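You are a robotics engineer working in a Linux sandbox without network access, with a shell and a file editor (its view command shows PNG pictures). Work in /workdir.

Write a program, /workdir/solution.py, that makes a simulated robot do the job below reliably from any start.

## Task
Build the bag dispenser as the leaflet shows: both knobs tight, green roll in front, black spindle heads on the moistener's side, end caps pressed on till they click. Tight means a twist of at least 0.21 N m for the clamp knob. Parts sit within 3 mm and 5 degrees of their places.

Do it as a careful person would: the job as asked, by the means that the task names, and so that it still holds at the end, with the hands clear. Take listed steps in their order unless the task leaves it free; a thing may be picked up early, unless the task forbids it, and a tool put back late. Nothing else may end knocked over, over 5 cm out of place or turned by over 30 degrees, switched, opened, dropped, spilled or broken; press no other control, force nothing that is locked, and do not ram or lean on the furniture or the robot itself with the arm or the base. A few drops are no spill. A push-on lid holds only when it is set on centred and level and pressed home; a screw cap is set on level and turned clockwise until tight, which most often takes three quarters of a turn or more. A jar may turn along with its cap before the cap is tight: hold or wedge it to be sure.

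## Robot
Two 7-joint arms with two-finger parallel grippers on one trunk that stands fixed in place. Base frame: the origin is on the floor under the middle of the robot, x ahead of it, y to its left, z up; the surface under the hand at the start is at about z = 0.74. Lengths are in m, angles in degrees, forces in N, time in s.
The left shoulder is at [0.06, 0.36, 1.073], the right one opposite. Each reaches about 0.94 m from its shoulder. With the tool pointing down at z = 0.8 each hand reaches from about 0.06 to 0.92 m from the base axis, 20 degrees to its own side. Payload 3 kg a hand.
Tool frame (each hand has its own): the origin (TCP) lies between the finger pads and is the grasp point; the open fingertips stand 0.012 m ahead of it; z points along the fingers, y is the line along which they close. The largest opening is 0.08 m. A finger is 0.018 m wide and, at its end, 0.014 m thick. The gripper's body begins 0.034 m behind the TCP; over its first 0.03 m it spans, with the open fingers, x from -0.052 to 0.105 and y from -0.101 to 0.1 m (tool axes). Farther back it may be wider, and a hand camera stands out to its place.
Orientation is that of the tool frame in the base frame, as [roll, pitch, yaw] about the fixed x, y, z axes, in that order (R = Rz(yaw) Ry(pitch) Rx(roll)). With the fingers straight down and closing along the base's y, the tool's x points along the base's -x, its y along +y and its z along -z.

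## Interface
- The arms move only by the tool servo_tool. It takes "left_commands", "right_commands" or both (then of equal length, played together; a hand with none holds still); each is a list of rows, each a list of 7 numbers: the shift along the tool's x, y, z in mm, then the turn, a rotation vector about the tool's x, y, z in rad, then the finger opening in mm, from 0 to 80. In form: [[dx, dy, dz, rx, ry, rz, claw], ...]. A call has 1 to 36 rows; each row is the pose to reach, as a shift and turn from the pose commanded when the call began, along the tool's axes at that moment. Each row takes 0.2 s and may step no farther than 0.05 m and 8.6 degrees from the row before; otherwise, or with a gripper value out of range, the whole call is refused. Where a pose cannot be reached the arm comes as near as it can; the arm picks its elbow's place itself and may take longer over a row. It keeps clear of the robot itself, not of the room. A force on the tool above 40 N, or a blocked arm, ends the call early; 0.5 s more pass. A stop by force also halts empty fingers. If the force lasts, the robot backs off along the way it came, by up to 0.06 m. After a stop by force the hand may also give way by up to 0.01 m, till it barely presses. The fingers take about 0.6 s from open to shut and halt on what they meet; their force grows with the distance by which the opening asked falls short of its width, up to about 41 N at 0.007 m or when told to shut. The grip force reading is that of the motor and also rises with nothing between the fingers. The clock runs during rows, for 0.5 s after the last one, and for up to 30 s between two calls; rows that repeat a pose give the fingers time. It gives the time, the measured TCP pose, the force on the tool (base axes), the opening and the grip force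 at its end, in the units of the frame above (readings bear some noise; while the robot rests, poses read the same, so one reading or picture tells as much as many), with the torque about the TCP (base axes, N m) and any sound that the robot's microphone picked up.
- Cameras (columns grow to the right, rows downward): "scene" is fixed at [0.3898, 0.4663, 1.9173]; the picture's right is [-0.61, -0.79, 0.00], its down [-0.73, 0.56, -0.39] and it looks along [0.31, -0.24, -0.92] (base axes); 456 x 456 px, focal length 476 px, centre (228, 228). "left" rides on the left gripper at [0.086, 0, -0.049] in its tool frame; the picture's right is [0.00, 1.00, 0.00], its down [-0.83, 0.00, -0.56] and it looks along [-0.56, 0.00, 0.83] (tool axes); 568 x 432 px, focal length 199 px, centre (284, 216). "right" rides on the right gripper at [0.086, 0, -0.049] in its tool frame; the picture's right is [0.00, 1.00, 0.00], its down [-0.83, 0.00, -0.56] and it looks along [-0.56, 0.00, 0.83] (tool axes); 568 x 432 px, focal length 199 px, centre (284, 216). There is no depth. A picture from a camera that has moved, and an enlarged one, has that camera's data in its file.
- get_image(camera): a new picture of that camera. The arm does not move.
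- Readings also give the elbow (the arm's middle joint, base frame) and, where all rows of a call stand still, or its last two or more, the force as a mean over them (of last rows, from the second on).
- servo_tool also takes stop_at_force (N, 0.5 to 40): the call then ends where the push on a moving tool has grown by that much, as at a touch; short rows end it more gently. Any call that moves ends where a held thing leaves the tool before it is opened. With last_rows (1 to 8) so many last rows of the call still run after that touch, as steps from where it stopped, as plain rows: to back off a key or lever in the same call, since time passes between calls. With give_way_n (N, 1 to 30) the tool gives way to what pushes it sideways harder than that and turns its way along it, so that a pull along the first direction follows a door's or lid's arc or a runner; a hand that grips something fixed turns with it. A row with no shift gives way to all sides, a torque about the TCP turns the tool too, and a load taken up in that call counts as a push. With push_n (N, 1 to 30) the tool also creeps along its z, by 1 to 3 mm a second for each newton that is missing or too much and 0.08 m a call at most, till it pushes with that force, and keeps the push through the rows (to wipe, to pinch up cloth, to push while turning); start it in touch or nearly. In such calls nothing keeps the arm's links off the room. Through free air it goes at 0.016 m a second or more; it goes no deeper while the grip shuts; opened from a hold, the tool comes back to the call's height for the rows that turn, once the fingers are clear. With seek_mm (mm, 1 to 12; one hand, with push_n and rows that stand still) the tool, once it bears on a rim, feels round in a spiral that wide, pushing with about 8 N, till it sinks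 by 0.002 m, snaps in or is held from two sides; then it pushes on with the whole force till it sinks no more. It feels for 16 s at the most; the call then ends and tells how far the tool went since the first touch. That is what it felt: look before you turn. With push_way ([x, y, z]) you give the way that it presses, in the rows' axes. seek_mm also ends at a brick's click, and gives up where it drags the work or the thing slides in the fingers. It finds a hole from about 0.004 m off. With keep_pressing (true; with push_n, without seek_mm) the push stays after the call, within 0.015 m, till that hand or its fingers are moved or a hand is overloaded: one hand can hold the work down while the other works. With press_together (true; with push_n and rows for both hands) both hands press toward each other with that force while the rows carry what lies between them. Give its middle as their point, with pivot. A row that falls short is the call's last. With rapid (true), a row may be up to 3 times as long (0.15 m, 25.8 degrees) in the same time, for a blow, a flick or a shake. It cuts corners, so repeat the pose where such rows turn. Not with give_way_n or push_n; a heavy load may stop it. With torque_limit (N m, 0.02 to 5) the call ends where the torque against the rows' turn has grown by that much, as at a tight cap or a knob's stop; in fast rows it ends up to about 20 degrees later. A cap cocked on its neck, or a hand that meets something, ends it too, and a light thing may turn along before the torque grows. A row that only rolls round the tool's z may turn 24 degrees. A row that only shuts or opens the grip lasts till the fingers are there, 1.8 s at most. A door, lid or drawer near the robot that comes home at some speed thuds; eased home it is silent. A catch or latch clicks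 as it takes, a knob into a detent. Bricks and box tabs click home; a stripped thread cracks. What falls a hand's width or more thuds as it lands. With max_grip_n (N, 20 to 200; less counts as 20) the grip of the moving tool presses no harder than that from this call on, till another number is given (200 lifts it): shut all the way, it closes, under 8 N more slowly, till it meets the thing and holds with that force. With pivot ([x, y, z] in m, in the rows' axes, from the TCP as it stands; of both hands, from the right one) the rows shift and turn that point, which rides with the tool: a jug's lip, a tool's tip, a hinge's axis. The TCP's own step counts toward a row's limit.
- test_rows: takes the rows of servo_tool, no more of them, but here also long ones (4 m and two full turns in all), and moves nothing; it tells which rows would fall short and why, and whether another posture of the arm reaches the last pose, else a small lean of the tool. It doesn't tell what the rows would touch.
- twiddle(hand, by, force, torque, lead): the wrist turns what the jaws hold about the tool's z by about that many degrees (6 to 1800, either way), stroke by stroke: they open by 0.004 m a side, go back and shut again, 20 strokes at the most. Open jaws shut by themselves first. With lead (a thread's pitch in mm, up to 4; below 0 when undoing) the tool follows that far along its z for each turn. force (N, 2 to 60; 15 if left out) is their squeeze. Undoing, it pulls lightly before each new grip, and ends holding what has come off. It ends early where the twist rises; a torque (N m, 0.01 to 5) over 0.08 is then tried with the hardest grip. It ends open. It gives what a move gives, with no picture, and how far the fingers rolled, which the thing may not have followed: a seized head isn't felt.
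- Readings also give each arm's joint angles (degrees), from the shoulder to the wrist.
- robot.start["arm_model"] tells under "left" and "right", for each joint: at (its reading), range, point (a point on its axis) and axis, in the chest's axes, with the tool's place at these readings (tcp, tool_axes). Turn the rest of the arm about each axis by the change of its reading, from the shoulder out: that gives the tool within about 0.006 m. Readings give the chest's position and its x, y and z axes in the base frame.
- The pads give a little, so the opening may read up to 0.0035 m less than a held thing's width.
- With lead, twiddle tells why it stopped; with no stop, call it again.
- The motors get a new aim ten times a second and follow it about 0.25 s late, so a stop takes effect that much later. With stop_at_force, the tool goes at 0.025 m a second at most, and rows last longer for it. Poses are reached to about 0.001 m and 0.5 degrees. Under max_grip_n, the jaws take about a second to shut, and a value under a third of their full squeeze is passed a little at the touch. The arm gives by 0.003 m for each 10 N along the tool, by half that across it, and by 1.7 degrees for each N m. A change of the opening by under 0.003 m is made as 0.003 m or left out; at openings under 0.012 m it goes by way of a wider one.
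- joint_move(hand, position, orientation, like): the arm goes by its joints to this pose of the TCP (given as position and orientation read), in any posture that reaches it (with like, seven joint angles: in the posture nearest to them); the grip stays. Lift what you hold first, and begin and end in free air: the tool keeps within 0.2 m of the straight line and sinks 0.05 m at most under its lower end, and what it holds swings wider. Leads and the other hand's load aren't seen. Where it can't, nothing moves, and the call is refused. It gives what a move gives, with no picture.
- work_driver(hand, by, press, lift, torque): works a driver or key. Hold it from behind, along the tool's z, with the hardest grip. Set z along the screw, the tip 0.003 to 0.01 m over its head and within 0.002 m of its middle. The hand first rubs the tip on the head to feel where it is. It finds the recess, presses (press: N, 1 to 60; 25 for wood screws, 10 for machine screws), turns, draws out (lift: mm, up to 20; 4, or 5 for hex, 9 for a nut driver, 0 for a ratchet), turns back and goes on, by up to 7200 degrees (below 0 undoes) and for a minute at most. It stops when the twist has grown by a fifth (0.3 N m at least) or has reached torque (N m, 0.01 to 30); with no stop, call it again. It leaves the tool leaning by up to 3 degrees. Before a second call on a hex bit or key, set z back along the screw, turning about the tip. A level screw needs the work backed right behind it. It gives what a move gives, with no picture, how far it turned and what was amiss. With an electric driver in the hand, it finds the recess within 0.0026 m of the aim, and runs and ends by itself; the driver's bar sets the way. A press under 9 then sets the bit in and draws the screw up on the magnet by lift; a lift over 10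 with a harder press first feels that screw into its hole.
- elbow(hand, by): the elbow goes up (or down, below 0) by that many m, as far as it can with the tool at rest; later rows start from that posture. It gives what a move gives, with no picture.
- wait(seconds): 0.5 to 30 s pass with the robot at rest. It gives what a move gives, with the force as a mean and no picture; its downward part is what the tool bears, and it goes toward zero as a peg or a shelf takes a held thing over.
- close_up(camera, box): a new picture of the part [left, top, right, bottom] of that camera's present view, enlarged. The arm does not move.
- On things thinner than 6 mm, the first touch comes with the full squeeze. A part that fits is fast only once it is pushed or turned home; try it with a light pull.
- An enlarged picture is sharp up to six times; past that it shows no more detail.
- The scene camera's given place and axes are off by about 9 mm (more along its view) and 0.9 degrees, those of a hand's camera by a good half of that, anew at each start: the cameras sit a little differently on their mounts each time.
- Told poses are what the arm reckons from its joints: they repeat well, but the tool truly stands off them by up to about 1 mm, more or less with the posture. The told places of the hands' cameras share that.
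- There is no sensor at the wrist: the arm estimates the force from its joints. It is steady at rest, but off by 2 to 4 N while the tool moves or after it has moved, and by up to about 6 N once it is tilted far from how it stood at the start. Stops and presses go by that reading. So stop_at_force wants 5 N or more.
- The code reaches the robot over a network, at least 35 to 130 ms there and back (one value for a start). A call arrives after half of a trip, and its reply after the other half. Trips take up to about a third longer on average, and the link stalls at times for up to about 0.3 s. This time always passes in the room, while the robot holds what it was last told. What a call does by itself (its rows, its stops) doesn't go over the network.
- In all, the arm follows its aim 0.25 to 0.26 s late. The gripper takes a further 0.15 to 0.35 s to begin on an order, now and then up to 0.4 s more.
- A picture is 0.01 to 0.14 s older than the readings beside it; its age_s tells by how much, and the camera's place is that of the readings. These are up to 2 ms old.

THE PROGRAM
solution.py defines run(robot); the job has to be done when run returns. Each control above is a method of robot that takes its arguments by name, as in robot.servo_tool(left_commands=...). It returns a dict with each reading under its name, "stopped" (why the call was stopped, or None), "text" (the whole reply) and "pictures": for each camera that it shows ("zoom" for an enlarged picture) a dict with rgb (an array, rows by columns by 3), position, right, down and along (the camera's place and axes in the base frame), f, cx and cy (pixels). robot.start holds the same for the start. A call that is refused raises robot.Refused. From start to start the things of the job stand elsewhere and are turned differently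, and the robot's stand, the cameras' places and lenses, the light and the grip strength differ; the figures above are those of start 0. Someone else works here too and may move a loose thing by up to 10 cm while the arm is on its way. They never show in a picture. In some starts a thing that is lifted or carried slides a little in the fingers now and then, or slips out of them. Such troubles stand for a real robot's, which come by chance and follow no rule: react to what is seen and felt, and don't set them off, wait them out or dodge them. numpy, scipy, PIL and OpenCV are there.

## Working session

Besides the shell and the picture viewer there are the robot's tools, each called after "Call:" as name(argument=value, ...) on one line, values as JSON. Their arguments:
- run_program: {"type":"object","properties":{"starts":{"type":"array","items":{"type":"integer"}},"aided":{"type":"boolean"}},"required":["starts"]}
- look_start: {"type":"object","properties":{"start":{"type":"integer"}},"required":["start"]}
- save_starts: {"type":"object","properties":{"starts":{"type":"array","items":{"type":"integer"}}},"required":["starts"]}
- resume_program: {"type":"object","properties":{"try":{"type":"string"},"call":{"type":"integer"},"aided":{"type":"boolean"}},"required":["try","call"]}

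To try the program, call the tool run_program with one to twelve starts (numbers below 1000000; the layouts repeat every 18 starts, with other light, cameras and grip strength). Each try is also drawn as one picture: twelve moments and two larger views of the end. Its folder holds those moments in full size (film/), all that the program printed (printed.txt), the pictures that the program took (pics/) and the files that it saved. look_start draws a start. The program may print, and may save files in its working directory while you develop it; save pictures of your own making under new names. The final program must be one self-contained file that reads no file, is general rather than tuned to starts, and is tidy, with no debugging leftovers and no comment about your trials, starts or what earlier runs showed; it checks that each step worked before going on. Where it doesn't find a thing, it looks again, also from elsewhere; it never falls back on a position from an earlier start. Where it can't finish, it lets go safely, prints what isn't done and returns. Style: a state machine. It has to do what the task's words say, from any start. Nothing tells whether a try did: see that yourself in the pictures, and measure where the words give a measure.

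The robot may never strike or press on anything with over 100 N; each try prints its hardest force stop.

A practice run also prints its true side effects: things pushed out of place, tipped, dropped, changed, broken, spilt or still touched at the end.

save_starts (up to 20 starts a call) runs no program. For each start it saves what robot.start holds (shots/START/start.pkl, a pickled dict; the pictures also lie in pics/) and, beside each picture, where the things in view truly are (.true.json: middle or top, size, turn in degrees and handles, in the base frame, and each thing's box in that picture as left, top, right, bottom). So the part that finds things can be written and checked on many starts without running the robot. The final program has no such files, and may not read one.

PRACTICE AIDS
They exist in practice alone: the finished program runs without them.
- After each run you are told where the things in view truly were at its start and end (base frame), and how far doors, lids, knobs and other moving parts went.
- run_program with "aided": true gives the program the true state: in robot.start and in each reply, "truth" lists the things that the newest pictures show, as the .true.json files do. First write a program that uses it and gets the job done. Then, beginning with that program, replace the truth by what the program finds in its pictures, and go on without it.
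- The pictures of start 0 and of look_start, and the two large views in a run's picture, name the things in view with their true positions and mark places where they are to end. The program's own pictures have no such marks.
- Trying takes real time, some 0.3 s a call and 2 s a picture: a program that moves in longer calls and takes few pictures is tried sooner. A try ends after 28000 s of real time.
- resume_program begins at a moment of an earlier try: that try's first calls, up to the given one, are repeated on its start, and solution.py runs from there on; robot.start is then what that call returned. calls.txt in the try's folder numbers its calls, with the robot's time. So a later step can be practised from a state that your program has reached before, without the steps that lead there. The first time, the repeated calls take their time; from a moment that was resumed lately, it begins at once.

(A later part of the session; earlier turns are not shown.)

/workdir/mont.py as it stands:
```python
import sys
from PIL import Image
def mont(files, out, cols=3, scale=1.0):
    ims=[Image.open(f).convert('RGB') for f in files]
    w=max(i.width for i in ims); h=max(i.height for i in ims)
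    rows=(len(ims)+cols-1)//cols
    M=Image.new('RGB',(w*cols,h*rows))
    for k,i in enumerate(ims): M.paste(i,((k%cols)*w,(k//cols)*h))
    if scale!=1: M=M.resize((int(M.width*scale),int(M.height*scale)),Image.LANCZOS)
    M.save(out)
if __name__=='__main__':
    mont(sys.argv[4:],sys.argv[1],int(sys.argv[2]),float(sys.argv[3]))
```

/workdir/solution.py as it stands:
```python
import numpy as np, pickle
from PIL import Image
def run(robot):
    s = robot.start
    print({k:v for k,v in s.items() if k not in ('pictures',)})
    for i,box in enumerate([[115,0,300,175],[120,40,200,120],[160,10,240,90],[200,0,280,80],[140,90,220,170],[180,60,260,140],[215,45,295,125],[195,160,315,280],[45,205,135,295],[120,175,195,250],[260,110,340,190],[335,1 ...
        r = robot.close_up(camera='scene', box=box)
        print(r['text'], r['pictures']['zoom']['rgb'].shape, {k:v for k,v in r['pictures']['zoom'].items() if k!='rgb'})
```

View /workdir/tmp/a.png

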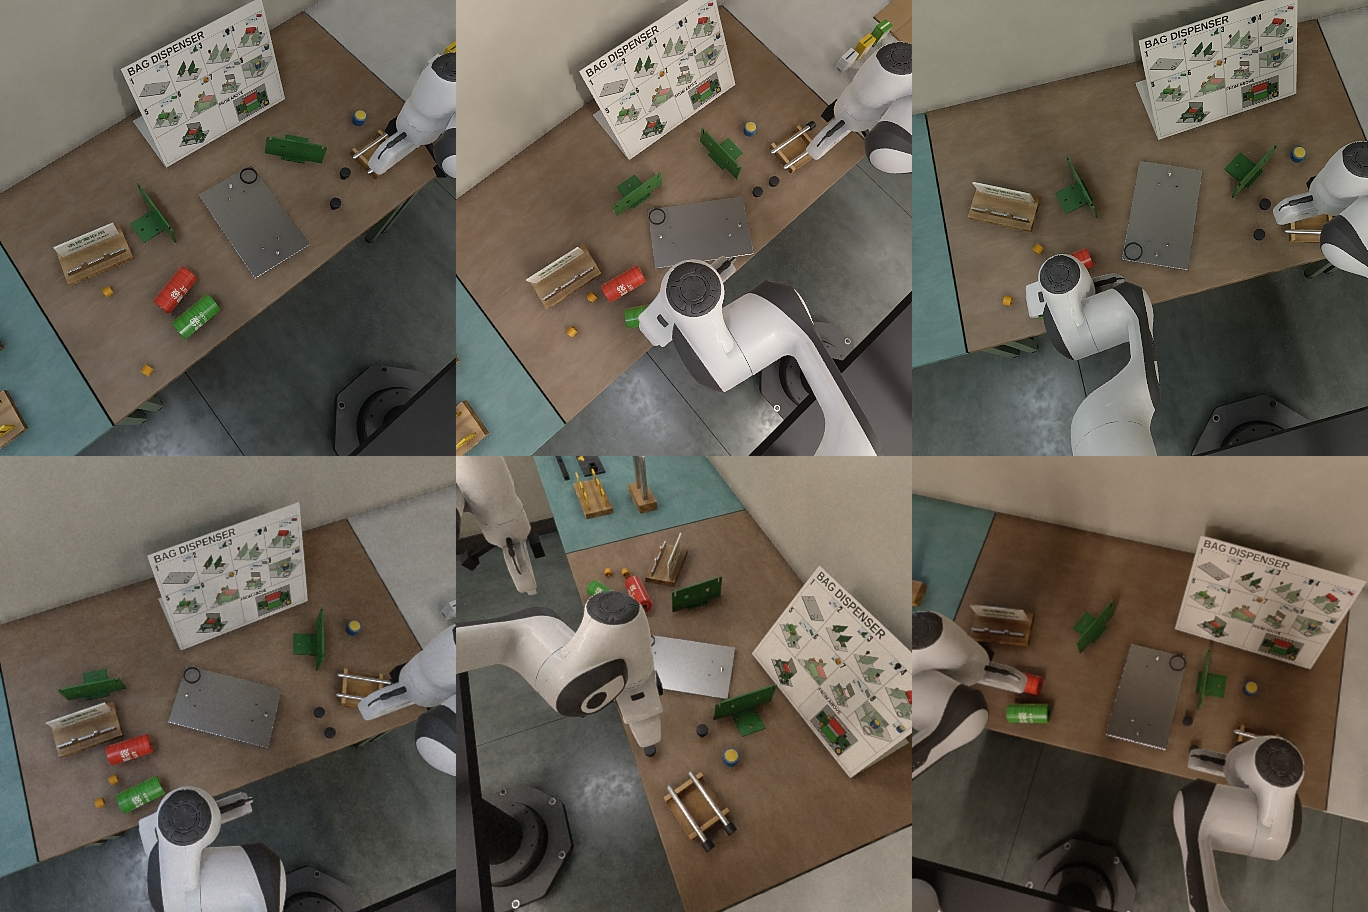

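View /workdir/tmp/b.png

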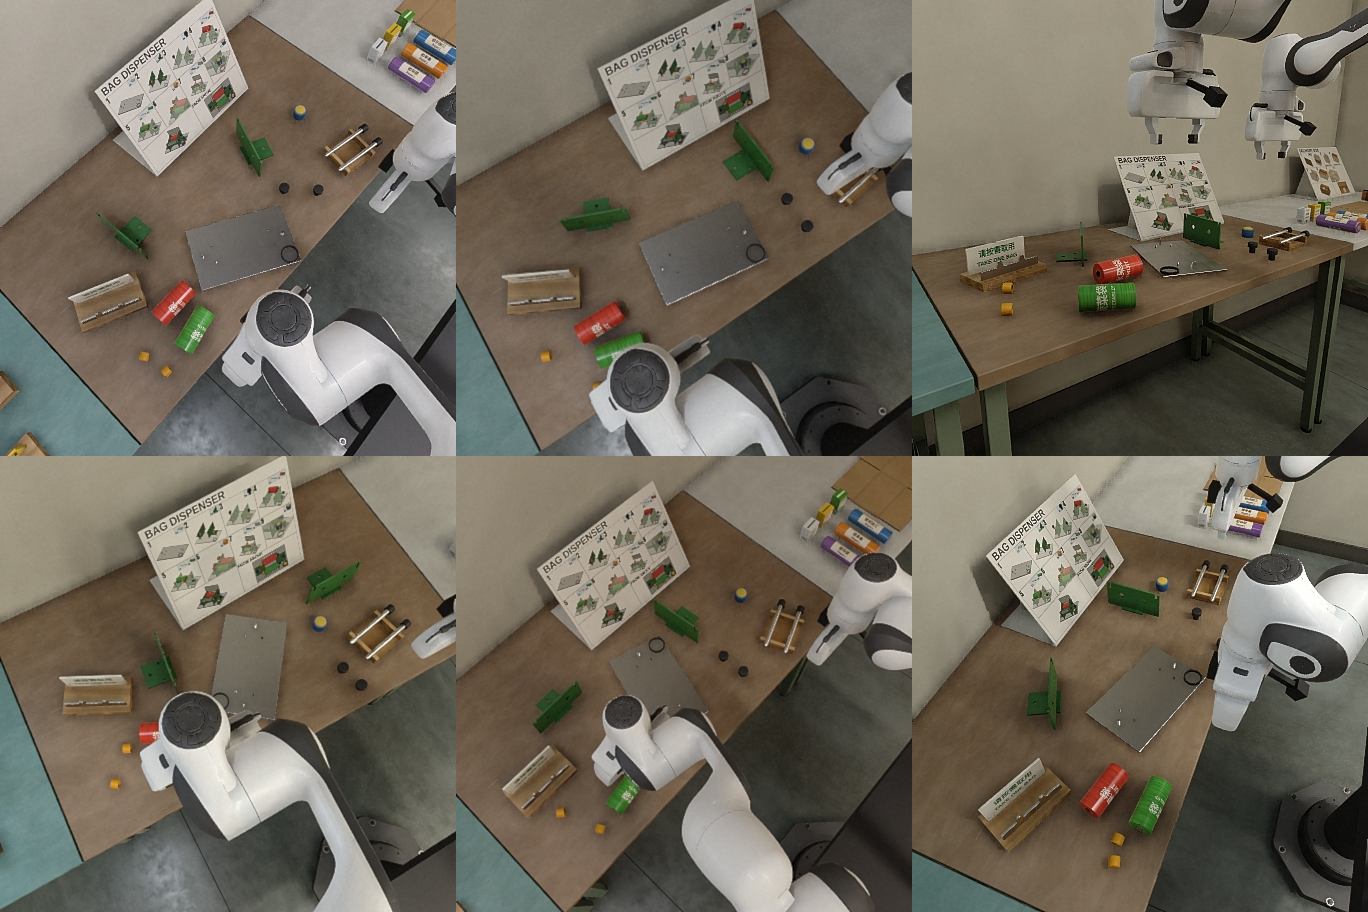

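View /workdir/tmp/c.png

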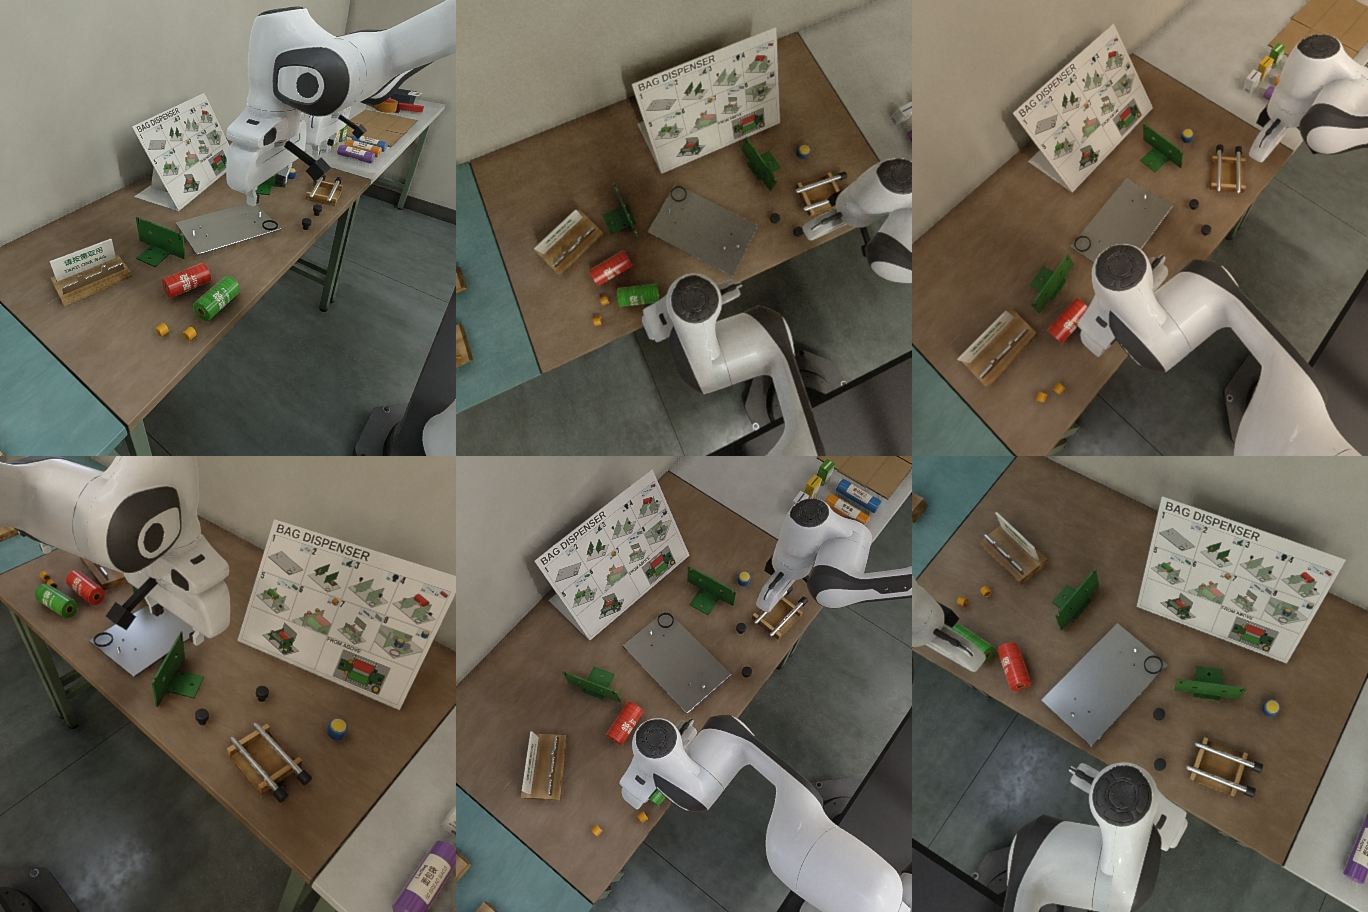

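Call:
look_start(start=7)

```text
time_s: 0.0
left_position: [0.5302, 0.3676, 1.0354]
left_orientation: [-180.0, -0.1, -180.0]
left_contact_force: [0.0, 0.0, 0.0]
left_torque: [0.0, 0.0, 0.0]
left_gripper_width: 0.0799
left_finger_force: 0.0
left_joint angles: [-1.3, -10.7, 0.4, 136.3, 0.1, 54.5, -1.0]
left_elbow: [0.0819, 0.3599, 1.3991]
right_position: [0.6441, -0.1789, 1.0185]
right_orientation: [-180.0, 0.0, -180.0]
right_contact_force: [0.0, 0.0, 0.0]
right_torque: [0.0, 0.0, 0.0]
right_gripper_width: 0.0799
right_finger_force: 0.1
right_joint angles: [13.0, 13.7, 4.5, 108.6, -1.3, 57.8, 18.1]
right_elbow: [0.2089, -0.319, 1.3609]
chest position: [-0.0001, 0.0001, 1.0729]
chest axes: [[1.0, 0.0, 0.0], [0.0, 1.0, 0.0], [0.0, 0.0, 1.0]]
pictures: runs/003_start7/pics/000_scene.png, runs/003_start7/pics/000_right.png, runs/003_start7/pics/000_left.png
```

Call:
save_starts(starts=[18,25,36,43])

```text
shots/18: start.pkl, pics/000_scene.true.json, pics/000_right.true.json, pics/000_left.true.json
shots/25: start.pkl, pics/000_scene.true.json, pics/000_right.true.json, pics/000_left.true.json
shots/36: start.pkl, pics/000_scene.true.json, pics/000_right.true.json, pics/000_left.true.json
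shots/43: start.pkl, pics/000_scene.true.json, pics/000_right.true.json, pics/000_left.true.json
```

```bash
cd /workdir; python3 - <<'EOF'
import json,pickle,numpy as np
for s in [0,18,36,7,25,43]:
    T={}
    for c in ['scene','left','right']:
        for t in json.load(open(f'shots/{s}/pics/000_{c}.true.json'))['things']:
            T[(t['name'],tuple(t['centre']))]=t
    st=pickle.load(open(f'shots/{s}/start.pkl','rb'))
    print(s, st['left_position'], st['right_position'], st['pictures']['scene']['position'])
    print('   ', '; '.join(f"{k[0][-6:]} {t['centre'][0]:.3f},{t['centre'][1]:.3f},{t['yaw']:.0f}" for k,t in sorted(T.items())[:6]))
from scipy.spatial.transform import Rotation as Ro
for s in list(range(18))+[18,36,25,43]:
    st=pickle.load(open(f'shots/{s}/start.pkl','rb'))
    o=[]
    for h in ['left','right']:
        R=Ro.from_euler('xyz',st[h+'_orientation'],degrees=True).as_matrix(); p=st['pictures'][h]
        o.append((np.round(R.T@(p['position']-st[h+'_position']),4),np.round(R.T@p['along'],3),p['f'],p['rgb'].shape))
    print(s,o[0][0],o[0][1],o[0][2],o[0][3],o[1][0],o[1][1],o[1][2],st['pictures']['scene']['f'],st['pictures']['scene']['rgb'].shape)
EOF
python3 mont.py tmp/a.png 2 1.2 shots/{8,12,13,43}/pics/000_right.png
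```

```text
0 [0.3319, 0.6796, 1.0337] [0.5947, -0.1622, 1.0151] [0.3898 0.4663 1.9173]
    p knob 0.651,-0.091,-1; p knob 0.704,-0.175,-112; r base 0.756,0.109,-5;  cheek 0.857,-0.126,-49;  cheek 0.913,0.340,88; nd cap 0.601,0.556,-156
18 [0.5261, 0.3052, 1.0451] [0.5867, -0.2008, 0.9958] [0.5077 0.1723 1.8944]
    p knob 0.651,-0.091,-1; p knob 0.704,-0.175,-112; r base 0.756,0.109,-5;  cheek 0.857,-0.126,-49;  cheek 0.913,0.340,88; nd cap 0.601,0.556,-156
36 [0.4976, 0.2234, 1.0529] [0.6196, -0.1714, 1.0452] [0.4212 0.3983 2.2019]
    p knob 0.651,-0.091,-1; p knob 0.704,-0.175,-112; r base 0.756,0.109,-5;  cheek 0.857,-0.126,-49;  cheek 0.913,0.340,88; nd cap 0.601,0.556,-156
7 [0.5302, 0.3676, 1.0354] [0.6441, -0.1789, 1.0185] [0.5116 0.3165 1.8523]
    p knob 0.636,-0.134,-101; p knob 0.723,-0.137,-73; r base 0.731,0.119,-99;  cheek 0.877,-0.107,89;  cheek 0.967,0.295,-22; nd cap 0.595,0.508,159
25 [0.5783, 0.3352, 1.0365] [0.6058, -0.1283, 1.0612] [0.3941 0.4786 2.1517]
    p knob 0.636,-0.134,-101; p knob 0.723,-0.137,-73; r base 0.731,0.119,-99;  cheek 0.877,-0.107,89;  cheek 0.967,0.295,-22; nd cap 0.595,0.508,159
43 [0.4509, 0.3014, 1.0824] [0.631, -0.1383, 1.0832] [0.4147 0.7954 1.5306]
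    p knob 0.636,-0.134,-101; p knob 0.723,-0.137,-73; r base 0.731,0.119,-99;  cheek 0.877,-0.107,89;  cheek 0.967,0.295,-22; nd cap 0.595,0.508,159
0 [ 0.0853 -0.001  -0.0493] [-0.563 -0.     0.827] 198.9 (432, 568, 3) [ 0.0862  0.0001 -0.0491] [-0.563  0.001  0.826] 198.9 475.7 (456, 456, 3)
1 [ 0.0846 -0.0007 -0.0498] [-0.562  0.     0.827] 198.9 (432, 568, 3) [ 0.0858  0.0002 -0.0491] [-0.561 -0.     0.828] 198.9 387.8 (456, 456, 3)
2 [ 0.0845 -0.0001 -0.0497] [-0.563  0.001  0.827] 198.9 (432, 568, 3) [ 0.0862 -0.0001 -0.0491] [-0.563  0.001  0.826] 198.9 566.5 (456, 456, 3)
3 [ 0.0844 -0.001  -0.0497] [-0.562 -0.001  0.827] 198.9 (432, 568, 3) [ 0.0861  0.0002 -0.0492] [-0.562 -0.001  0.828] 198.9 414.6 (456, 456, 3)
4 [ 0.0867  0.0009 -0.0497] [-0.562 -0.     0.827] 198.9 (432, 568, 3) [ 0.086   0.     -0.0492] [-0.563 -0.001  0.827] 198.9 390.6 (456, 456, 3)
5 [ 0.0853  0.0004 -0.0493] [-0.563  0.001  0.827] 198.9 (432, 568, 3) [ 0.086   0.     -0.0493] [-0.562  0.001  0.827] 198.9 399.7 (456, 456, 3)
6 [ 0.0849 -0.0012 -0.0497] [-0.564  0.002  0.826] 198.9 (432, 568, 3) [ 0.0859 -0.0001 -0.0495] [-0.563  0.002  0.826] 198.9 400.0 (456, 456, 3)
7 [ 0.0846  0.0005 -0.0496] [-0.563 -0.002  0.826] 198.9 (432, 568, 3) [ 0.086  -0.0003 -0.0492] [-0.562 -0.001  0.827] 198.9 449.4 (456, 456, 3)
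8 [ 0.0857 -0.0015 -0.0498] [-0.565  0.     0.825] 198.9 (432, 568, 3) [ 0.0864  0.0001 -0.0492] [-0.565  0.     0.825] 198.9 390.2 (456, 456, 3)
9 [ 0.0857 -0.001  -0.0495] [-0.562 -0.     0.827] 198.9 (432, 568, 3) [ 0.086   0.0001 -0.0493] [-0.562 -0.     0.827] 198.9 423.6 (456, 456, 3)
10 [ 0.085   0.0001 -0.0495] [-0.563 -0.001  0.826] 198.9 (432, 568, 3) [ 0.086  -0.     -0.0492] [-0.562 -0.001  0.827] 198.9 521.2 (456, 456, 3)
11 [ 0.0831  0.0007 -0.0464] [-0.561  0.001  0.828] 198.9 (432, 568, 3) [ 0.0858 -0.0001 -0.0494] [-0.561  0.002  0.828] 198.9 426.4 (456, 456, 3)
12 [ 0.0855 -0.0007 -0.0494] [-0.564 -0.002  0.826] 198.9 (432, 568, 3) [ 0.0863 -0.0001 -0.0492] [-0.564 -0.001  0.826] 198.9 366.4 (456, 456, 3)
13 [ 0.0864 -0.0012 -0.0497] [-0.563 -0.     0.827] 198.9 (432, 568, 3) [ 0.0859 -0.0001 -0.0491] [-0.563  0.     0.826] 198.9 389.5 (456, 456, 3)
14 [ 0.0856 -0.0015 -0.0496] [-0.563 -0.001  0.827] 198.9 (432, 568, 3) [ 0.0864  0.0001 -0.0493] [-0.562 -0.     0.827] 198.9 396.1 (456, 456, 3)
15 [ 0.0852  0.0008 -0.0495] [-0.563  0.001  0.827] 198.9 (432, 568, 3) [ 0.0863 -0.0004 -0.0491] [-0.564  0.002  0.826] 198.9 444.3 (456, 456, 3)
16 [ 0.0865  0.0012 -0.0495] [-0.563  0.002  0.827] 198.9 (432, 568, 3) [ 0.0859  0.0001 -0.0491] [-0.563  0.002  0.827] 198.9 522.4 (456, 456, 3)
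17 [ 0.0866  0.0005 -0.0496] [-0.562 -0.     0.827] 198.9 (432, 568, 3) [ 0.0857 -0.0001 -0.0491] [-0.561  0.     0.828] 198.9 447.9 (456, 456, 3)
18 [ 0.0859  0.0013 -0.0496] [-0.563  0.001  0.826] 198.9 (432, 568, 3) [ 0.0843 -0.0002 -0.0469] [-0.562  0.001  0.827] 198.9 397.8 (456, 456, 3)
36 [ 0.0875 -0.     -0.0497] [-0.563 -0.     0.827] 198.9 (432, 568, 3) [ 0.086   0.0003 -0.0493] [-0.563 -0.     0.827] 198.9 583.0 (456, 456, 3)
25 [ 0.0853 -0.0013 -0.0494] [-0.561  0.001  0.828] 198.9 (432, 568, 3) [ 0.0861 -0.0001 -0.0491] [-0.562  0.001  0.827] 198.9 562.9 (456, 456, 3)
43 [ 0.0852 -0.0013 -0.0497] [-0.561  0.001  0.828] 198.9 (432, 568, 3) [ 0.0863 -0.     -0.0492] [-0.562  0.001  0.827] 198.9 462.0 (456, 456, 3)
```

View /workdir/tmp/a.png

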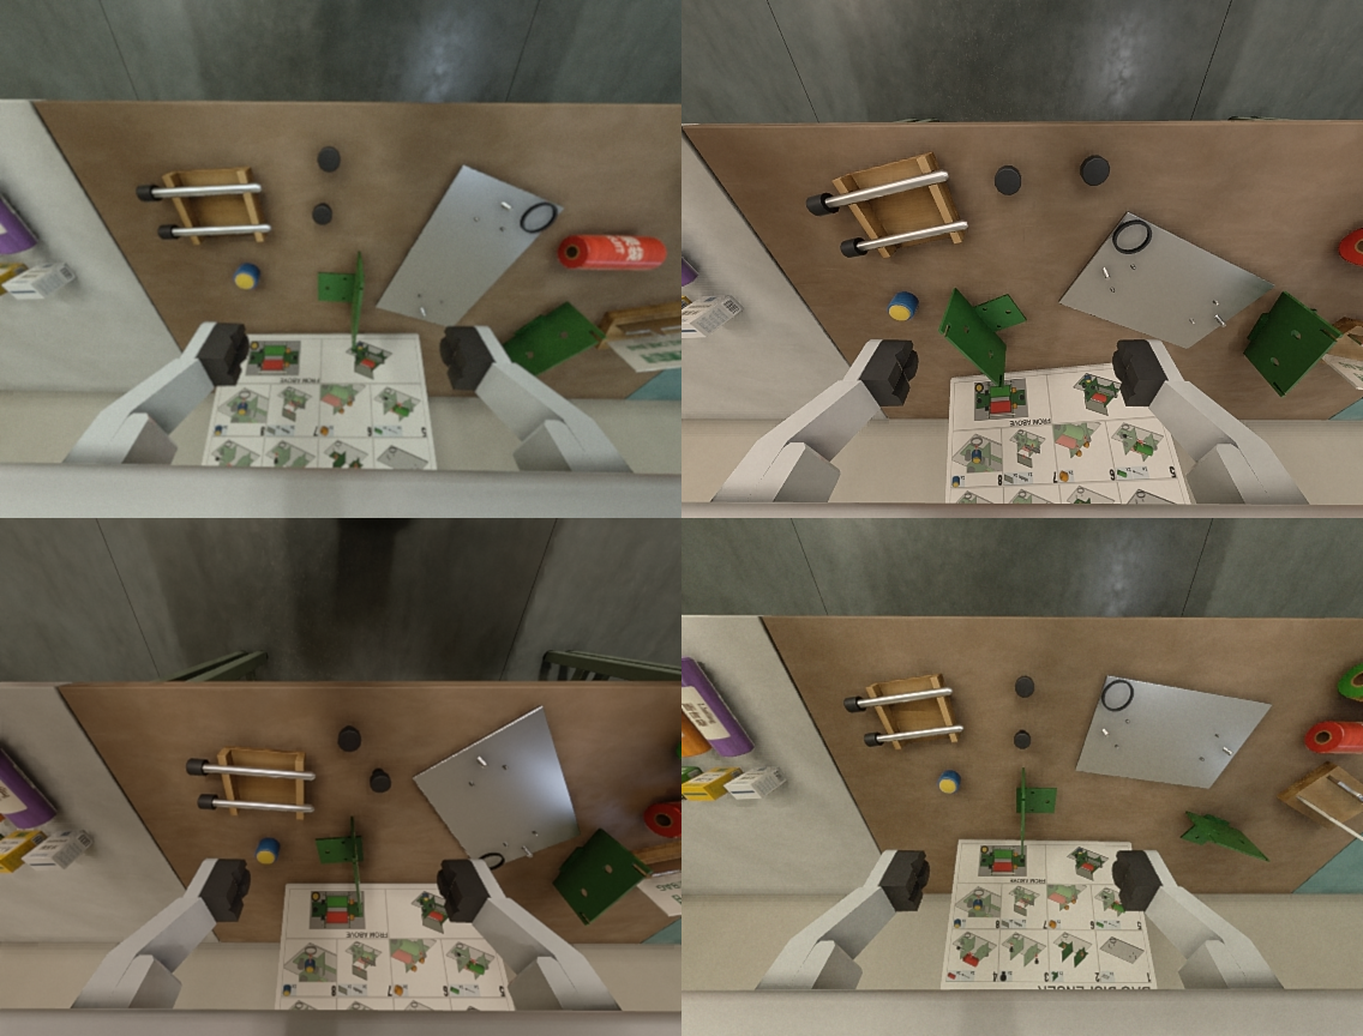

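```bash
cd /workdir; cat > devlib.py <<'EOF'
import numpy as np, pickle, time
from scipy.spatial.transform import Rotation as Ro
def Rz(a): return Ro.from_euler('z',a,degrees=True).as_matrix()
def Ry(a): return Ro.from_euler('y',a,degrees=True).as_matrix()
def Rx(a): return Ro.from_euler('x',a,degrees=True).as_matrix()
DOWN=np.diag([-1.,1,-1])
def TT(p,R):
    T=np.eye(4);T[:3,:3]=R;T[:3,3]=p;return T
class Dev:
    def __init__(s,robot):
        s.r=robot;s.st=robot.start;s.grip={h:s.st[h+'_gripper_width']*1000 for h in('left','right')};s.log=[]
    def T(s,h): return TT(s.st[h+'_position'],Ro.from_euler('xyz',s.st[h+'_orientation'],degrees=True).as_matrix())
    def upd(s,r):
        s.st={**s.st,**r};return r
    def rows(s,h,G,grip=None,step=.04,ang=8,hold=0):
        D=np.linalg.inv(s.T(h))@G;rv=Ro.from_matrix(D[:3,:3]).as_rotvec()
        n=int(max(1,np.ceil(np.linalg.norm(D[:3,3])/step),np.ceil(np.degrees(np.linalg.norm(rv))/ang)))
        g=s.grip[h] if grip is None else grip
        s.grip[h]=g
        rows=[[*map(float,D[:3,3]*1000*k/n),*map(float,rv*k/n),float(min(g,80))] for k in range(1,n+1)]
        return rows+[rows[-1]]*hold
    def move(s,h,G,grip=None,step=.04,ang=8,hold=0,show=True,**kw):
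        t=time.time()
        r=s.upd(s.r.servo_tool(**{h+'_commands':s.rows(h,G,grip,step,ang,hold)},**kw))
        E=np.linalg.inv(G)@s.T(h)
        if show: print(h,'t',r['time_s'],'err',np.round(E[:3,3]*1000,1),np.round(np.degrees(Ro.from_matrix(E[:3,:3]).as_rotvec()),1),'pos',r[h+'_position'],'F',r[h+'_contact_force'],'M',r[h+'_torque'],'w',r[h+'_gripper_width'],r[h+'_finger_force'],'q',r[h+'_joint angles'],r['stopped'],r.get('sound'),list(r.get('pictures',{})),round(time.time()-t,2))
        return r
    def shot(s,cam,box=None,tag=''):
        r=s.r.get_image(camera=cam) if box is None else s.r.close_up(camera=cam,box=[float(b) for b in box])
        p=dict(r['pictures'][cam if box is None else 'zoom']);p['cam']=cam;p['tag']=tag
        if cam!='scene':p['T']=s.T(cam);p['q']=s.st[cam+'_joint angles'];p['w']=s.st[cam+'_gripper_width']
        s.log.append(p);return p
    def zoom(s,cam,P,rad,tag=''):
        T=s.T(cam);c=T[:3,:3]@[.086,0,-.049]+T[:3,3];d=T[:3,:3].T@(np.array(P)-c)
        al=np.array([-.563,0,.8265]);dn=np.array([-.8265,0,-.563]);z=d@al
        u=284+198.9*d[1]/z;v=216+198.9*(d@dn)/z;hh=min(215,max(36,198.9*rad/z));hw=hh*568/432
        u=np.clip(u,hw,568-hw);v=np.clip(v,hh,432-hh)
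        return s.shot(cam,[u-hw,v-hh,u+hw,v+hh],tag)
    def save(s): pickle.dump(s.log,open('log.pkl','wb'))
EOF
cat > exp1.py <<'EOF'
def run(robot):
    d=Dev(robot)
    h='left'
    d.move(h,TT([.55,.5,1.03],DOWN))
    h='right'
    B=[.731,.119,.745]
    r=d.move(h,TT([.68,.05,.95],DOWN)); print(r['text']); print([k for k in r])
    t=time.time();d.shot(h,tag='base');print('pic',time.time()-t)
    r=d.r.get_image(camera=h);print(r['text'],list(r))
    for pos,yaw,pitch in [([.68,.1,.93],0,0),([.72,.03,.9],60,0),([.78,.1,.92],130,0),([.68,.16,.92],-50,0),([.74,.1,.9],0,20)]:
        d.move(h,TT(pos,Rz(yaw)@DOWN@Ry(pitch)),hold=2)
        d.shot(h,tag='base')
        d.zoom(h,[.731-.015,.119-.10,.75],.07,'baseR');d.zoom(h,[.731+.015,.119+.10,.75],.07,'baseL')
    for pos,yaw,pitch in [([.82,-.107,.90],0,0),([.85,-.17,.88],80,0),([.83,-.04,.88],-60,0)]:
        d.move(h,TT(pos,Rz(yaw)@DOWN@Ry(pitch)),hold=2)
        d.shot(h,tag='cheek');d.zoom(h,[.877,-.107,.78],.085,'cheek')
    d.move(h,TT([.8,0,.95],DOWN@Ry(-25)),hold=2)
    d.shot(h,tag='leaflet')
    d.save()
EOF
cat devlib.py exp1.py > solution.py
```

```text
(no output)
```

Call:
run_program(starts=[7], aided=true)

```text
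start 7: the program ran to its end; ended at 24 s after 35 calls; force stops 0; side effects: none; picture: runs/005_start7/film.png
truly, at the start (base frame, m): dispenser base middle [0.731, 0.119, 0.754], turned -99.0 degrees; dispenser cheek middle [0.877, -0.107, 0.782], turned 89.0 degrees; dispenser cheek middle [0.967, 0.295, 0.782], turned -22.0 degrees; green produce roll middle [0.636, 0.418, 0.765], turned 166.0 degrees; roll spindle middle [0.653, -0.325, 0.766], turned -169.0 degrees; red produce roll middle [0.717, 0.428, 0.765], turned 179.0 degrees; roll spindle middle [0.712, -0.316, 0.766], turned -169.0 degrees; tongue bar middle [0.837, 0.518, 0.771], turned -118.0 degrees; notice plate middle [0.886, 0.491, 0.785], turned -118.0 degrees; finger moistener middle [0.819, -0.279, 0.756], turned 111.0 degrees; clamp knob middle [0.636, -0.134, 0.755], turned -101.0 degrees; clamp knob middle [0.723, -0.137, 0.755], turned -73.0 degrees; end cap middle [0.722, 0.574, 0.751], turned 158.0 degrees; end cap middle [0.595, 0.508, 0.751], turned 159.0 degrees; spindle rest middle [0.681, -0.308, 0.754], turned -82.0 degrees
truly, at the end (base frame, m): dispenser base middle [0.731, 0.119, 0.754], turned -99.0 degrees; dispenser cheek middle [0.877, -0.107, 0.782], turned 89.0 degrees; dispenser cheek middle [0.967, 0.295, 0.782], turned -22.0 degrees; green produce roll middle [0.636, 0.418, 0.765], turned 166.0 degrees; roll spindle middle [0.653, -0.325, 0.766], turned -169.0 degrees; red produce roll middle [0.717, 0.428, 0.765], turned 179.0 degrees; roll spindle middle [0.712, -0.316, 0.766], turned -169.0 degrees; tongue bar middle [0.837, 0.518, 0.771], turned -118.0 degrees; notice plate middle [0.886, 0.491, 0.785], turned -118.0 degrees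; finger moistener middle [0.819, -0.279, 0.756], turned 111.0 degrees; clamp knob middle [0.636, -0.134, 0.755], turned -101.0 degrees; clamp knob middle [0.723, -0.137, 0.755], turned -73.0 degrees; end cap middle [0.722, 0.574, 0.751], turned 158.0 degrees; end cap middle [0.595, 0.508, 0.751], turned 159.0 degrees; leaflet middle [1.1, -0.082, 0.873], turned -91.0 degrees; spindle rest middle [0.681, -0.308, 0.754], turned -82.0 degrees

right joints allow a turn about the tool's z of: [90.0, -260.0]
chest position: [-0.0001, -0.0, 1.0729]
chest axes: [[1.0, 0.0, 0.0], [0.0, 1.0, 0.0001], [0.0, -0.0001, 1.0]]
['stopped', 'text', 'time_s', 'left_position', 'left_orientation', 'left_contact_force', 'left_torque', 'left_gripper_width', 'left_finger_force', 'left_joint angles', 'left_elbow', 'right_position', 'right_orientation', 'right_contact_force', 'right_torque', 'right_gripper_width', 'right_finger_force', 'right_joint angles', 'right_elbow', "right joints allow a turn about the tool's z of", 'chest position', 'chest axes', 'truth', 'pictures']
pic 0.49912405014038086
taken ['stopped', 'text', 'taken', 'truth', 'pictures']
right t 5.6 err [ 0.3  0.  -0.9] [-0.2 -0.1 -0. ] pos [0.6797, 0.1, 0.9309] F [0.0, -1.8, 0.1] M [0.09, -0.15, -0.02] w 0.0799 0.0 q [31.8, 51.0, 7.8, 61.8, -6.4, 67.4, 39.2] None None [] 0.54
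right t 8.4 err [-0.1 -0.3 -0.4] [-0.2  0.  -0. ] pos [0.7203, 0.03, 0.9004] F [0.3, -0.1, 0.5] M [-0.09, 0.19, 0.22] w 0.0799 0.0 q [20.3, 52.7, 16.3, 64.8, -14.2, 64.4, -23.4] None None [] 0.99
right t 10.1 err [ 7.9 50.  11.2] [-0.  -0.  37.3] pos [0.7468, 0.0618, 0.9088] F [1.0, -1.8, 0.2] M [0.25, 0.05, 0.16] w 0.0799 0.1 q [26.7, 72.4, 17.6, 27.2, -16.9, 81.6, -58.0] None None [] 0.76
right t 14.3 err [-12.4  -3.5   1. ] [ -0.4  -0.2 -15.8] pos [0.6853, 0.1483, 0.919] F [1.1, -0.9, 0.4] M [-0.02, 0.26, 0.05] w 0.0799 0.1 q [39.0, 75.1, 0.7, 19.7, -0.8, 84.8, 73.4] None None [] 2.12
right t 15.2 err [56.9 45.6  1.6] [ -6.2 -19.3  33.2] pos [0.686, 0.1456, 0.918] F [0.9, -1.2, 0.9] M [0.03, 0.06, 0.01] w 0.0799 0.0 q [38.7, 75.2, 1.0, 19.4, -0.6, 85.1, 72.5] None None [] 0.42
right t 18.2 err [-0.7  0.7 -0.1] [-0.1  0.2 -0.2] pos [0.8207, -0.1063, 0.9001] F [0.6, -0.9, -0.5] M [0.06, 0.11, 0.11] w 0.0799 0.1 q [17.0, 66.4, 3.6, 38.3, -3.2, 75.6, 19.1] None None [] 1.2
right t 20.5 err [-15.9  13.4  -6.7] [ 0.3  0.3 23.7] pos [0.8396, -0.152, 0.8867] F [-0.4, -0.4, -0.1] M [0.05, -0.03, 0.07] w 0.0799 0.1 q [13.2, 73.9, 6.8, 26.6, -7.0, 79.7, -40.0] None None [] 1.13
right t 21.6 err [-90.2 -44.6  -5.8] [ 2.000e-01 -1.000e-01 -1.045e+02] pos [0.8365, -0.1404, 0.8858] F [1.1, -1.0, 0.0] M [0.09, 0.09, 0.04] w 0.0799 0.2 q [14.9, 73.4, 3.3, 27.5, -3.5, 79.1, -27.9] None None [] 0.78
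right t 24.2 err [ 0.1 -0.1 -0.2] [ 0.1  0.1 -0.2] pos [0.7998, -0.0001, 0.9501] F [1.3, -1.8, 0.5] M [0.14, 0.12, 0.07] w 0.0799 0.0 q [37.6, 48.6, -14.8, 72.1, -1.9, 38.5, 31.0] None None [] 0.97
```

```bash
cd /workdir; R=$(ls -d runs/* | tail -1); ls $R; cat $R/printed.txt; cat $R/calls.txt | head -12
```

```text
calls.txt
film
film.png
log.pkl
pics
printed.txt
solution.py
left t 2.1 err [-0.5 -1.3 -0.4] [ 0.   0.1 -0. ] pos [0.5505, 0.4987, 1.0304] F [-1.3, 2.6, 1.0] M [-0.22, -0.13, -0.12] w 0.0799 0.1 q [-7.7, -3.8, -8.0, 129.3, -0.6, 54.5, -15.4] None None [] 0.87
right t 4.1 err [-0.4 -0.1  0.8] [0.2 0.1 0.1] pos [0.6804, 0.0499, 0.9492] F [0.7, -3.0, 0.2] M [0.28, 0.03, 0.12] w 0.0799 0.1 q [28.1, 42.9, 7.7, 73.2, -5.9, 64.5, 36.4] None None [] 0.79
time_s: 4.1
left_position: [0.5504, 0.4988, 1.0297]
left_orientation: [-180.0, 0.0, -180.0]
left_contact_force: [-0.3, 1.4, 1.3]
left_torque: [-0.12, -0.03, -0.06]
left_gripper_width: 0.0799
left_finger_force: 0.1
left_joint angles: [-7.7, -3.7, -8.0, 129.4, -0.6, 54.4, -15.4]
left_elbow: [0.119, 0.38, 1.3941]
right_position: [0.6804, 0.0499, 0.9492]
right_orientation: [-179.8, -0.1, 179.9]
right_contact_force: [0.7, -3.0, 0.2]
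right_torque: [0.28, 0.03, 0.12]
right_gripper_width: 0.0799
right_finger_force: 0.1
right_joint angles: [28.1, 42.9, 7.7, 73.2, -5.9, 64.5, 36.4]
right_elbow: [0.2968, -0.221, 1.249]
right joints allow a turn about the tool's z of: [90.0, -260.0]
chest position: [-0.0001, -0.0, 1.0729]
chest axes: [[1.0, 0.0, 0.0], [0.0, 1.0, 0.0001], [0.0, -0.0001, 1.0]]
['stopped', 'text', 'time_s', 'left_position', 'left_orientation', 'left_contact_force', 'left_torque', 'left_gripper_width', 'left_finger_force', 'left_joint angles', 'left_elbow', 'right_position', 'right_orientation', 'right_contact_force', 'right_torque', 'right_gripper_width', 'right_finger_force', 'right_joint angles', 'right_elbow', "right joints allow a turn about the tool's z of", 'chest position', 'chest axes', 'truth', 'pictures']
pic 0.49912405014038086
taken ['stopped', 'text', 'taken', 'truth', 'pictures']
right t 5.6 err [ 0.3  0.  -0.9] [-0.2 -0.1 -0. ] pos [0.6797, 0.1, 0.9309] F [0.0, -1.8, 0.1] M [0.09, -0.15, -0.02] w 0.0799 0.0 q [31.8, 51.0, 7.8, 61.8, -6.4, 67.4, 39.2] None None [] 0.54
right t 8.4 err [-0.1 -0.3 -0.4] [-0.2  0.  -0. ] pos [0.7203, 0.03, 0.9004] F [0.3, -0.1, 0.5] M [-0.09, 0.19, 0.22] w 0.0799 0.0 q [20.3, 52.7, 16.3, 64.8, -14.2, 64.4, -23.4] None None [] 0.99
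right t 10.1 err [ 7.9 50.  11.2] [-0.  -0.  37.3] pos [0.7468, 0.0618, 0.9088] F [1.0, -1.8, 0.2] M [0.25, 0.05, 0.16] w 0.0799 0.1 q [26.7, 72.4, 17.6, 27.2, -16.9, 81.6, -58.0] None None [] 0.76
right t 14.3 err [-12.4  -3.5   1. ] [ -0.4  -0.2 -15.8] pos [0.6853, 0.1483, 0.919] F [1.1, -0.9, 0.4] M [-0.02, 0.26, 0.05] w 0.0799 0.1 q [39.0, 75.1, 0.7, 19.7, -0.8, 84.8, 73.4] None None [] 2.12
right t 15.2 err [56.9 45.6  1.6] [ -6.2 -19.3  33.2] pos [0.686, 0.1456, 0.918] F [0.9, -1.2, 0.9] M [0.03, 0.06, 0.01] w 0.0799 0.0 q [38.7, 75.2, 1.0, 19.4, -0.6, 85.1, 72.5] None None [] 0.42
right t 18.2 err [-0.7  0.7 -0.1] [-0.1  0.2 -0.2] pos [0.8207, -0.1063, 0.9001] F [0.6, -0.9, -0.5] M [0.06, 0.11, 0.11] w 0.0799 0.1 q [17.0, 66.4, 3.6, 38.3, -3.2, 75.6, 19.1] None None [] 1.2
right t 20.5 err [-15.9  13.4  -6.7] [ 0.3  0.3 23.7] pos [0.8396, -0.152, 0.8867] F [-0.4, -0.4, -0.1] M [0.05, -0.03, 0.07] w 0.0799 0.1 q [13.2, 73.9, 6.8, 26.6, -7.0, 79.7, -40.0] None None [] 1.13
right t 21.6 err [-90.2 -44.6  -5.8] [ 2.000e-01 -1.000e-01 -1.045e+02] pos [0.8365, -0.1404, 0.8858] F [1.1, -1.0, 0.0] M [0.09, 0.09, 0.04] w 0.0799 0.2 q [14.9, 73.4, 3.3, 27.5, -3.5, 79.1, -27.9] None None [] 0.78
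right t 24.2 err [ 0.1 -0.1 -0.2] [ 0.1  0.1 -0.2] pos [0.7998, -0.0001, 0.9501] F [1.3, -1.8, 0.5] M [0.14, 0.12, 0.07] w 0.0799 0.0 q [37.6, 48.6, -14.8, 72.1, -1.9, 38.5, 31.0] None None [] 0.97
1 2.1 s servo_tool
2 4.1 s servo_tool
3 4.2 s get_image
4 4.2 s get_image
5 5.6 s servo_tool
6 5.7 s get_image
7 5.7 s close_up
8 5.8 s close_up
9 8.4 s servo_tool
10 8.4 s get_image
11 8.5 s close_up
12 8.6 s close_up
```

```bash
cd /workdir; cat > show.py <<'EOF'
import sys,pickle,glob,os
from PIL import Image, ImageDraw
def last(): return sorted(glob.glob('/workdir/runs/*'),key=lambda s:int(os.path.basename(s).split('_')[0]))[-1]
def load(run=None):
    run=last() if run in(None,'-') else glob.glob(f'/workdir/runs/{int(run):03d}_*')[0]
    return pickle.load(open(run+'/log.pkl','rb'))
def sheet(arrs,out,cols=2,scale=1,labels=None):
    ims=[Image.fromarray(a) for a in arrs]
    w=max(i.width for i in ims); h=max(i.height for i in ims)
    M=Image.new('RGB',(w*cols,h*((len(ims)+cols-1)//cols)))
    for k,i in enumerate(ims):
        if labels: ImageDraw.Draw(i).text((3,3),str(labels[k]),fill=(255,255,0))
        M.paste(i,((k%cols)*w,(k//cols)*h))
    if scale!=1: M=M.resize((int(M.width*scale),int(M.height*scale)),Image.LANCZOS)
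    M.save(out)
if __name__=='__main__':
    L=load(sys.argv[1])
    if len(sys.argv)==2:
        print(' '.join(f"{i}:{p['tag']}" for i,p in enumerate(L)))
    else:
        idx=[int(i) for i in sys.argv[4:]]
        sheet([L[i]['rgb'] for i in idx],'/workdir/tmp/a.png',int(sys.argv[2]),float(sys.argv[3]),[f"{i} {L[i]['tag']}" for i in idx])
EOF
python3 show.py -; python3 show.py - 3 0.85 2 3 5 6 17 19 21 22 4
```

```text
0:base 1:base 2:baseR 3:baseL 4:base 5:baseR 6:baseL 7:base 8:baseR 9:baseL 10:base 11:baseR 12:baseL 13:base 14:baseR 15:baseL 16:cheek 17:cheek 18:cheek 19:cheek 20:cheek 21:cheek 22:leaflet
```

View /workdir/tmp/a.png

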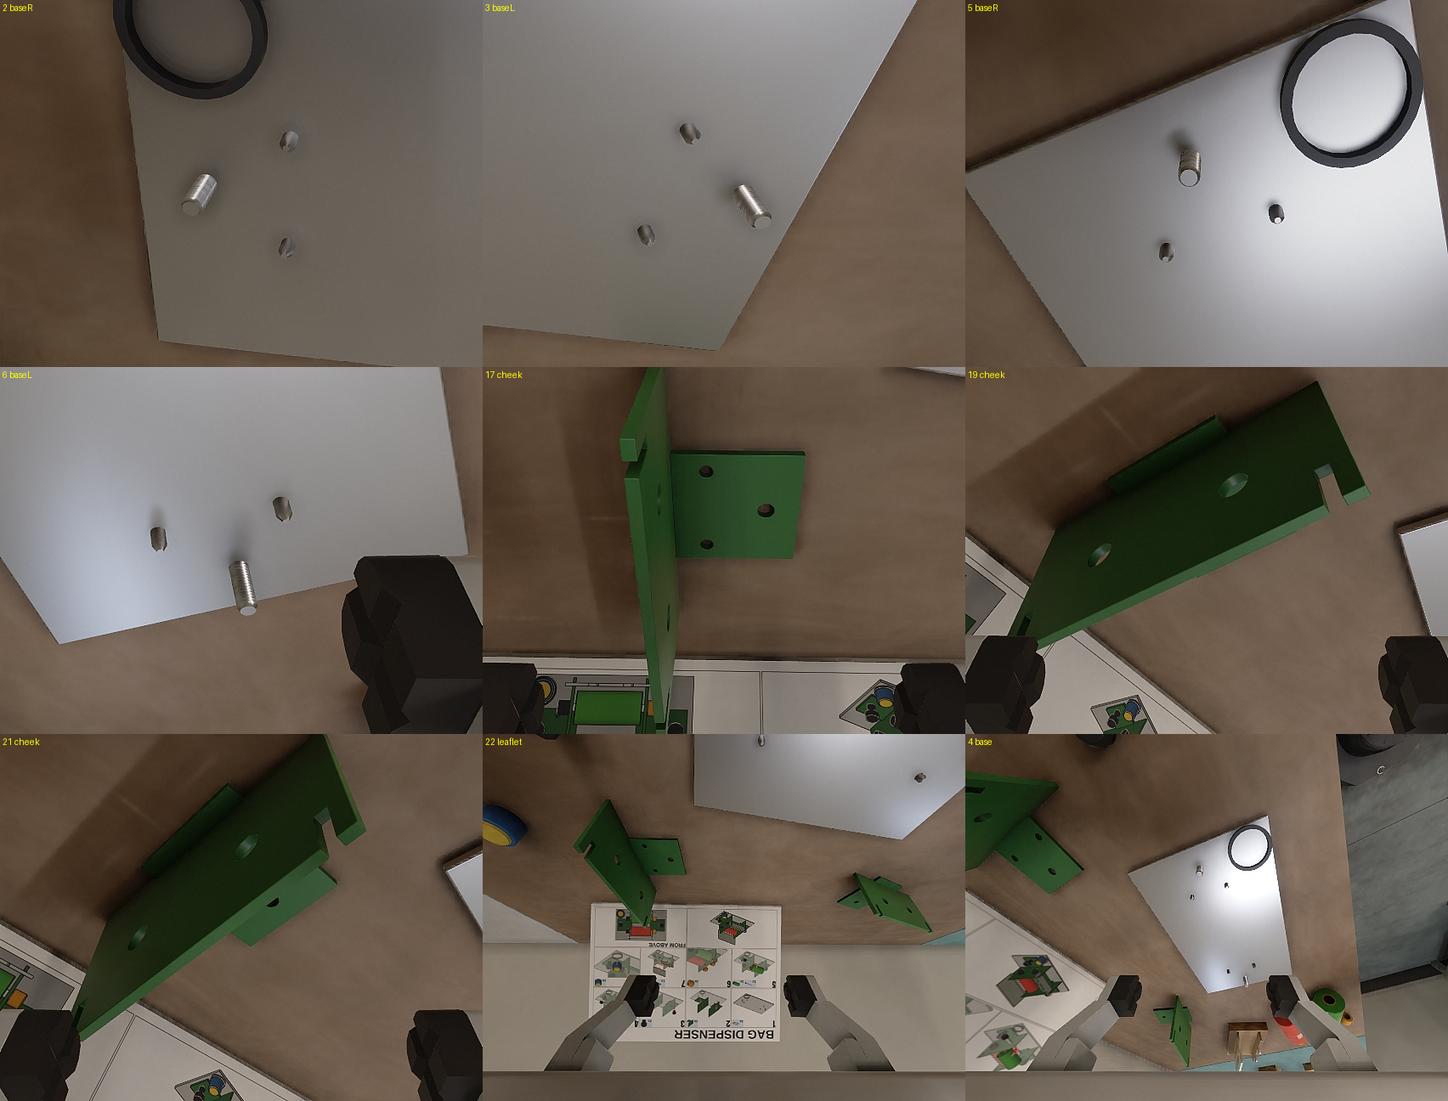

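```bash
cd /workdir
cat > exp2.py <<'EOF'
def run(robot):
    d=Dev(robot)
    def look(h,P,rad,tag,az,el,dist,tilt=0):
        R=Rz(az)@DOWN@Ry(tilt)
        dv=Rz(az)@np.array([np.cos(np.radians(el)),0,-np.sin(np.radians(el))])
        c=np.array(P)-dv*dist
        p=c-R@[.086,0,-.049]
        assert p[2]>.84,p
        d.move(h,TT(p,R),hold=2);d.zoom(h,P,rad,tag)
    h='right'
    K=[.636,-.134,.755];S=[.683,-.32,.766];M=[.819,-.279,.756]
    for az,el,dist in [(0,85,.17),(0,45,.24),(70,50,.22),(130,60,.2)]:
        look(h,K,.03,'knob',az,el,dist);d.shot(h,tag='full')
    for az,el,dist in [(90,88,.18),(90,50,.22),(0,80,.18),(0,50,.22)]:
        look(h,S,.08,'spindle',az,el,dist);d.zoom(h,[.653,-.25,.766],.03,'tip');d.zoom(h,[.665,-.39,.766],.03,'head')
    for az,el,dist in [(0,75,.18),(0,40,.25),(60,60,.2)]:
        look(h,M,.03,'moist',az,el,dist)
    d.move(h,TT([.8,-.08,.95],DOWN@Ry(-35)),hold=2)
    d.shot(h,tag='leaflet')
    for P in [[1.06,.0,.80],[1.06,-.17,.80],[1.09,-.1,.87],[1.09,-.2,.87],[1.09,.03,.87]]:
        d.zoom(h,P,.05,'leaflet')
    d.move(h,TT([.62,-.3,.98],DOWN),hold=2)
    for g in [80,50,20,0]:
        d.move(h,d.T(h),grip=g,hold=4);d.shot(h,tag='fing');d.shot(h,[284-130,240,284+130,432],tag='fing')
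    h='left'
    G=[.636,.418,.765];C=[.595,.508,.751];B=[.86,.505,.77]
    for az,el,dist in [(0,85,.18),(0,45,.24),(-80,40,.25),(70,40,.25)]:
        look(h,G,.06,'roll',az,el,dist);d.shot(h,tag='full');d.zoom(h,C,.02,'cap');d.zoom(h,[.722,.574,.751],.02,'cap2')
    for az,el,dist in [(-28,40,.26),(-28,70,.21),(30,55,.23),(-100,60,.22)]:
        look(h,B,.08,'plates',az,el,dist)
    d.save()
EOF
cat devlib.py exp2.py > solution.py
```

```text
(no output)
```

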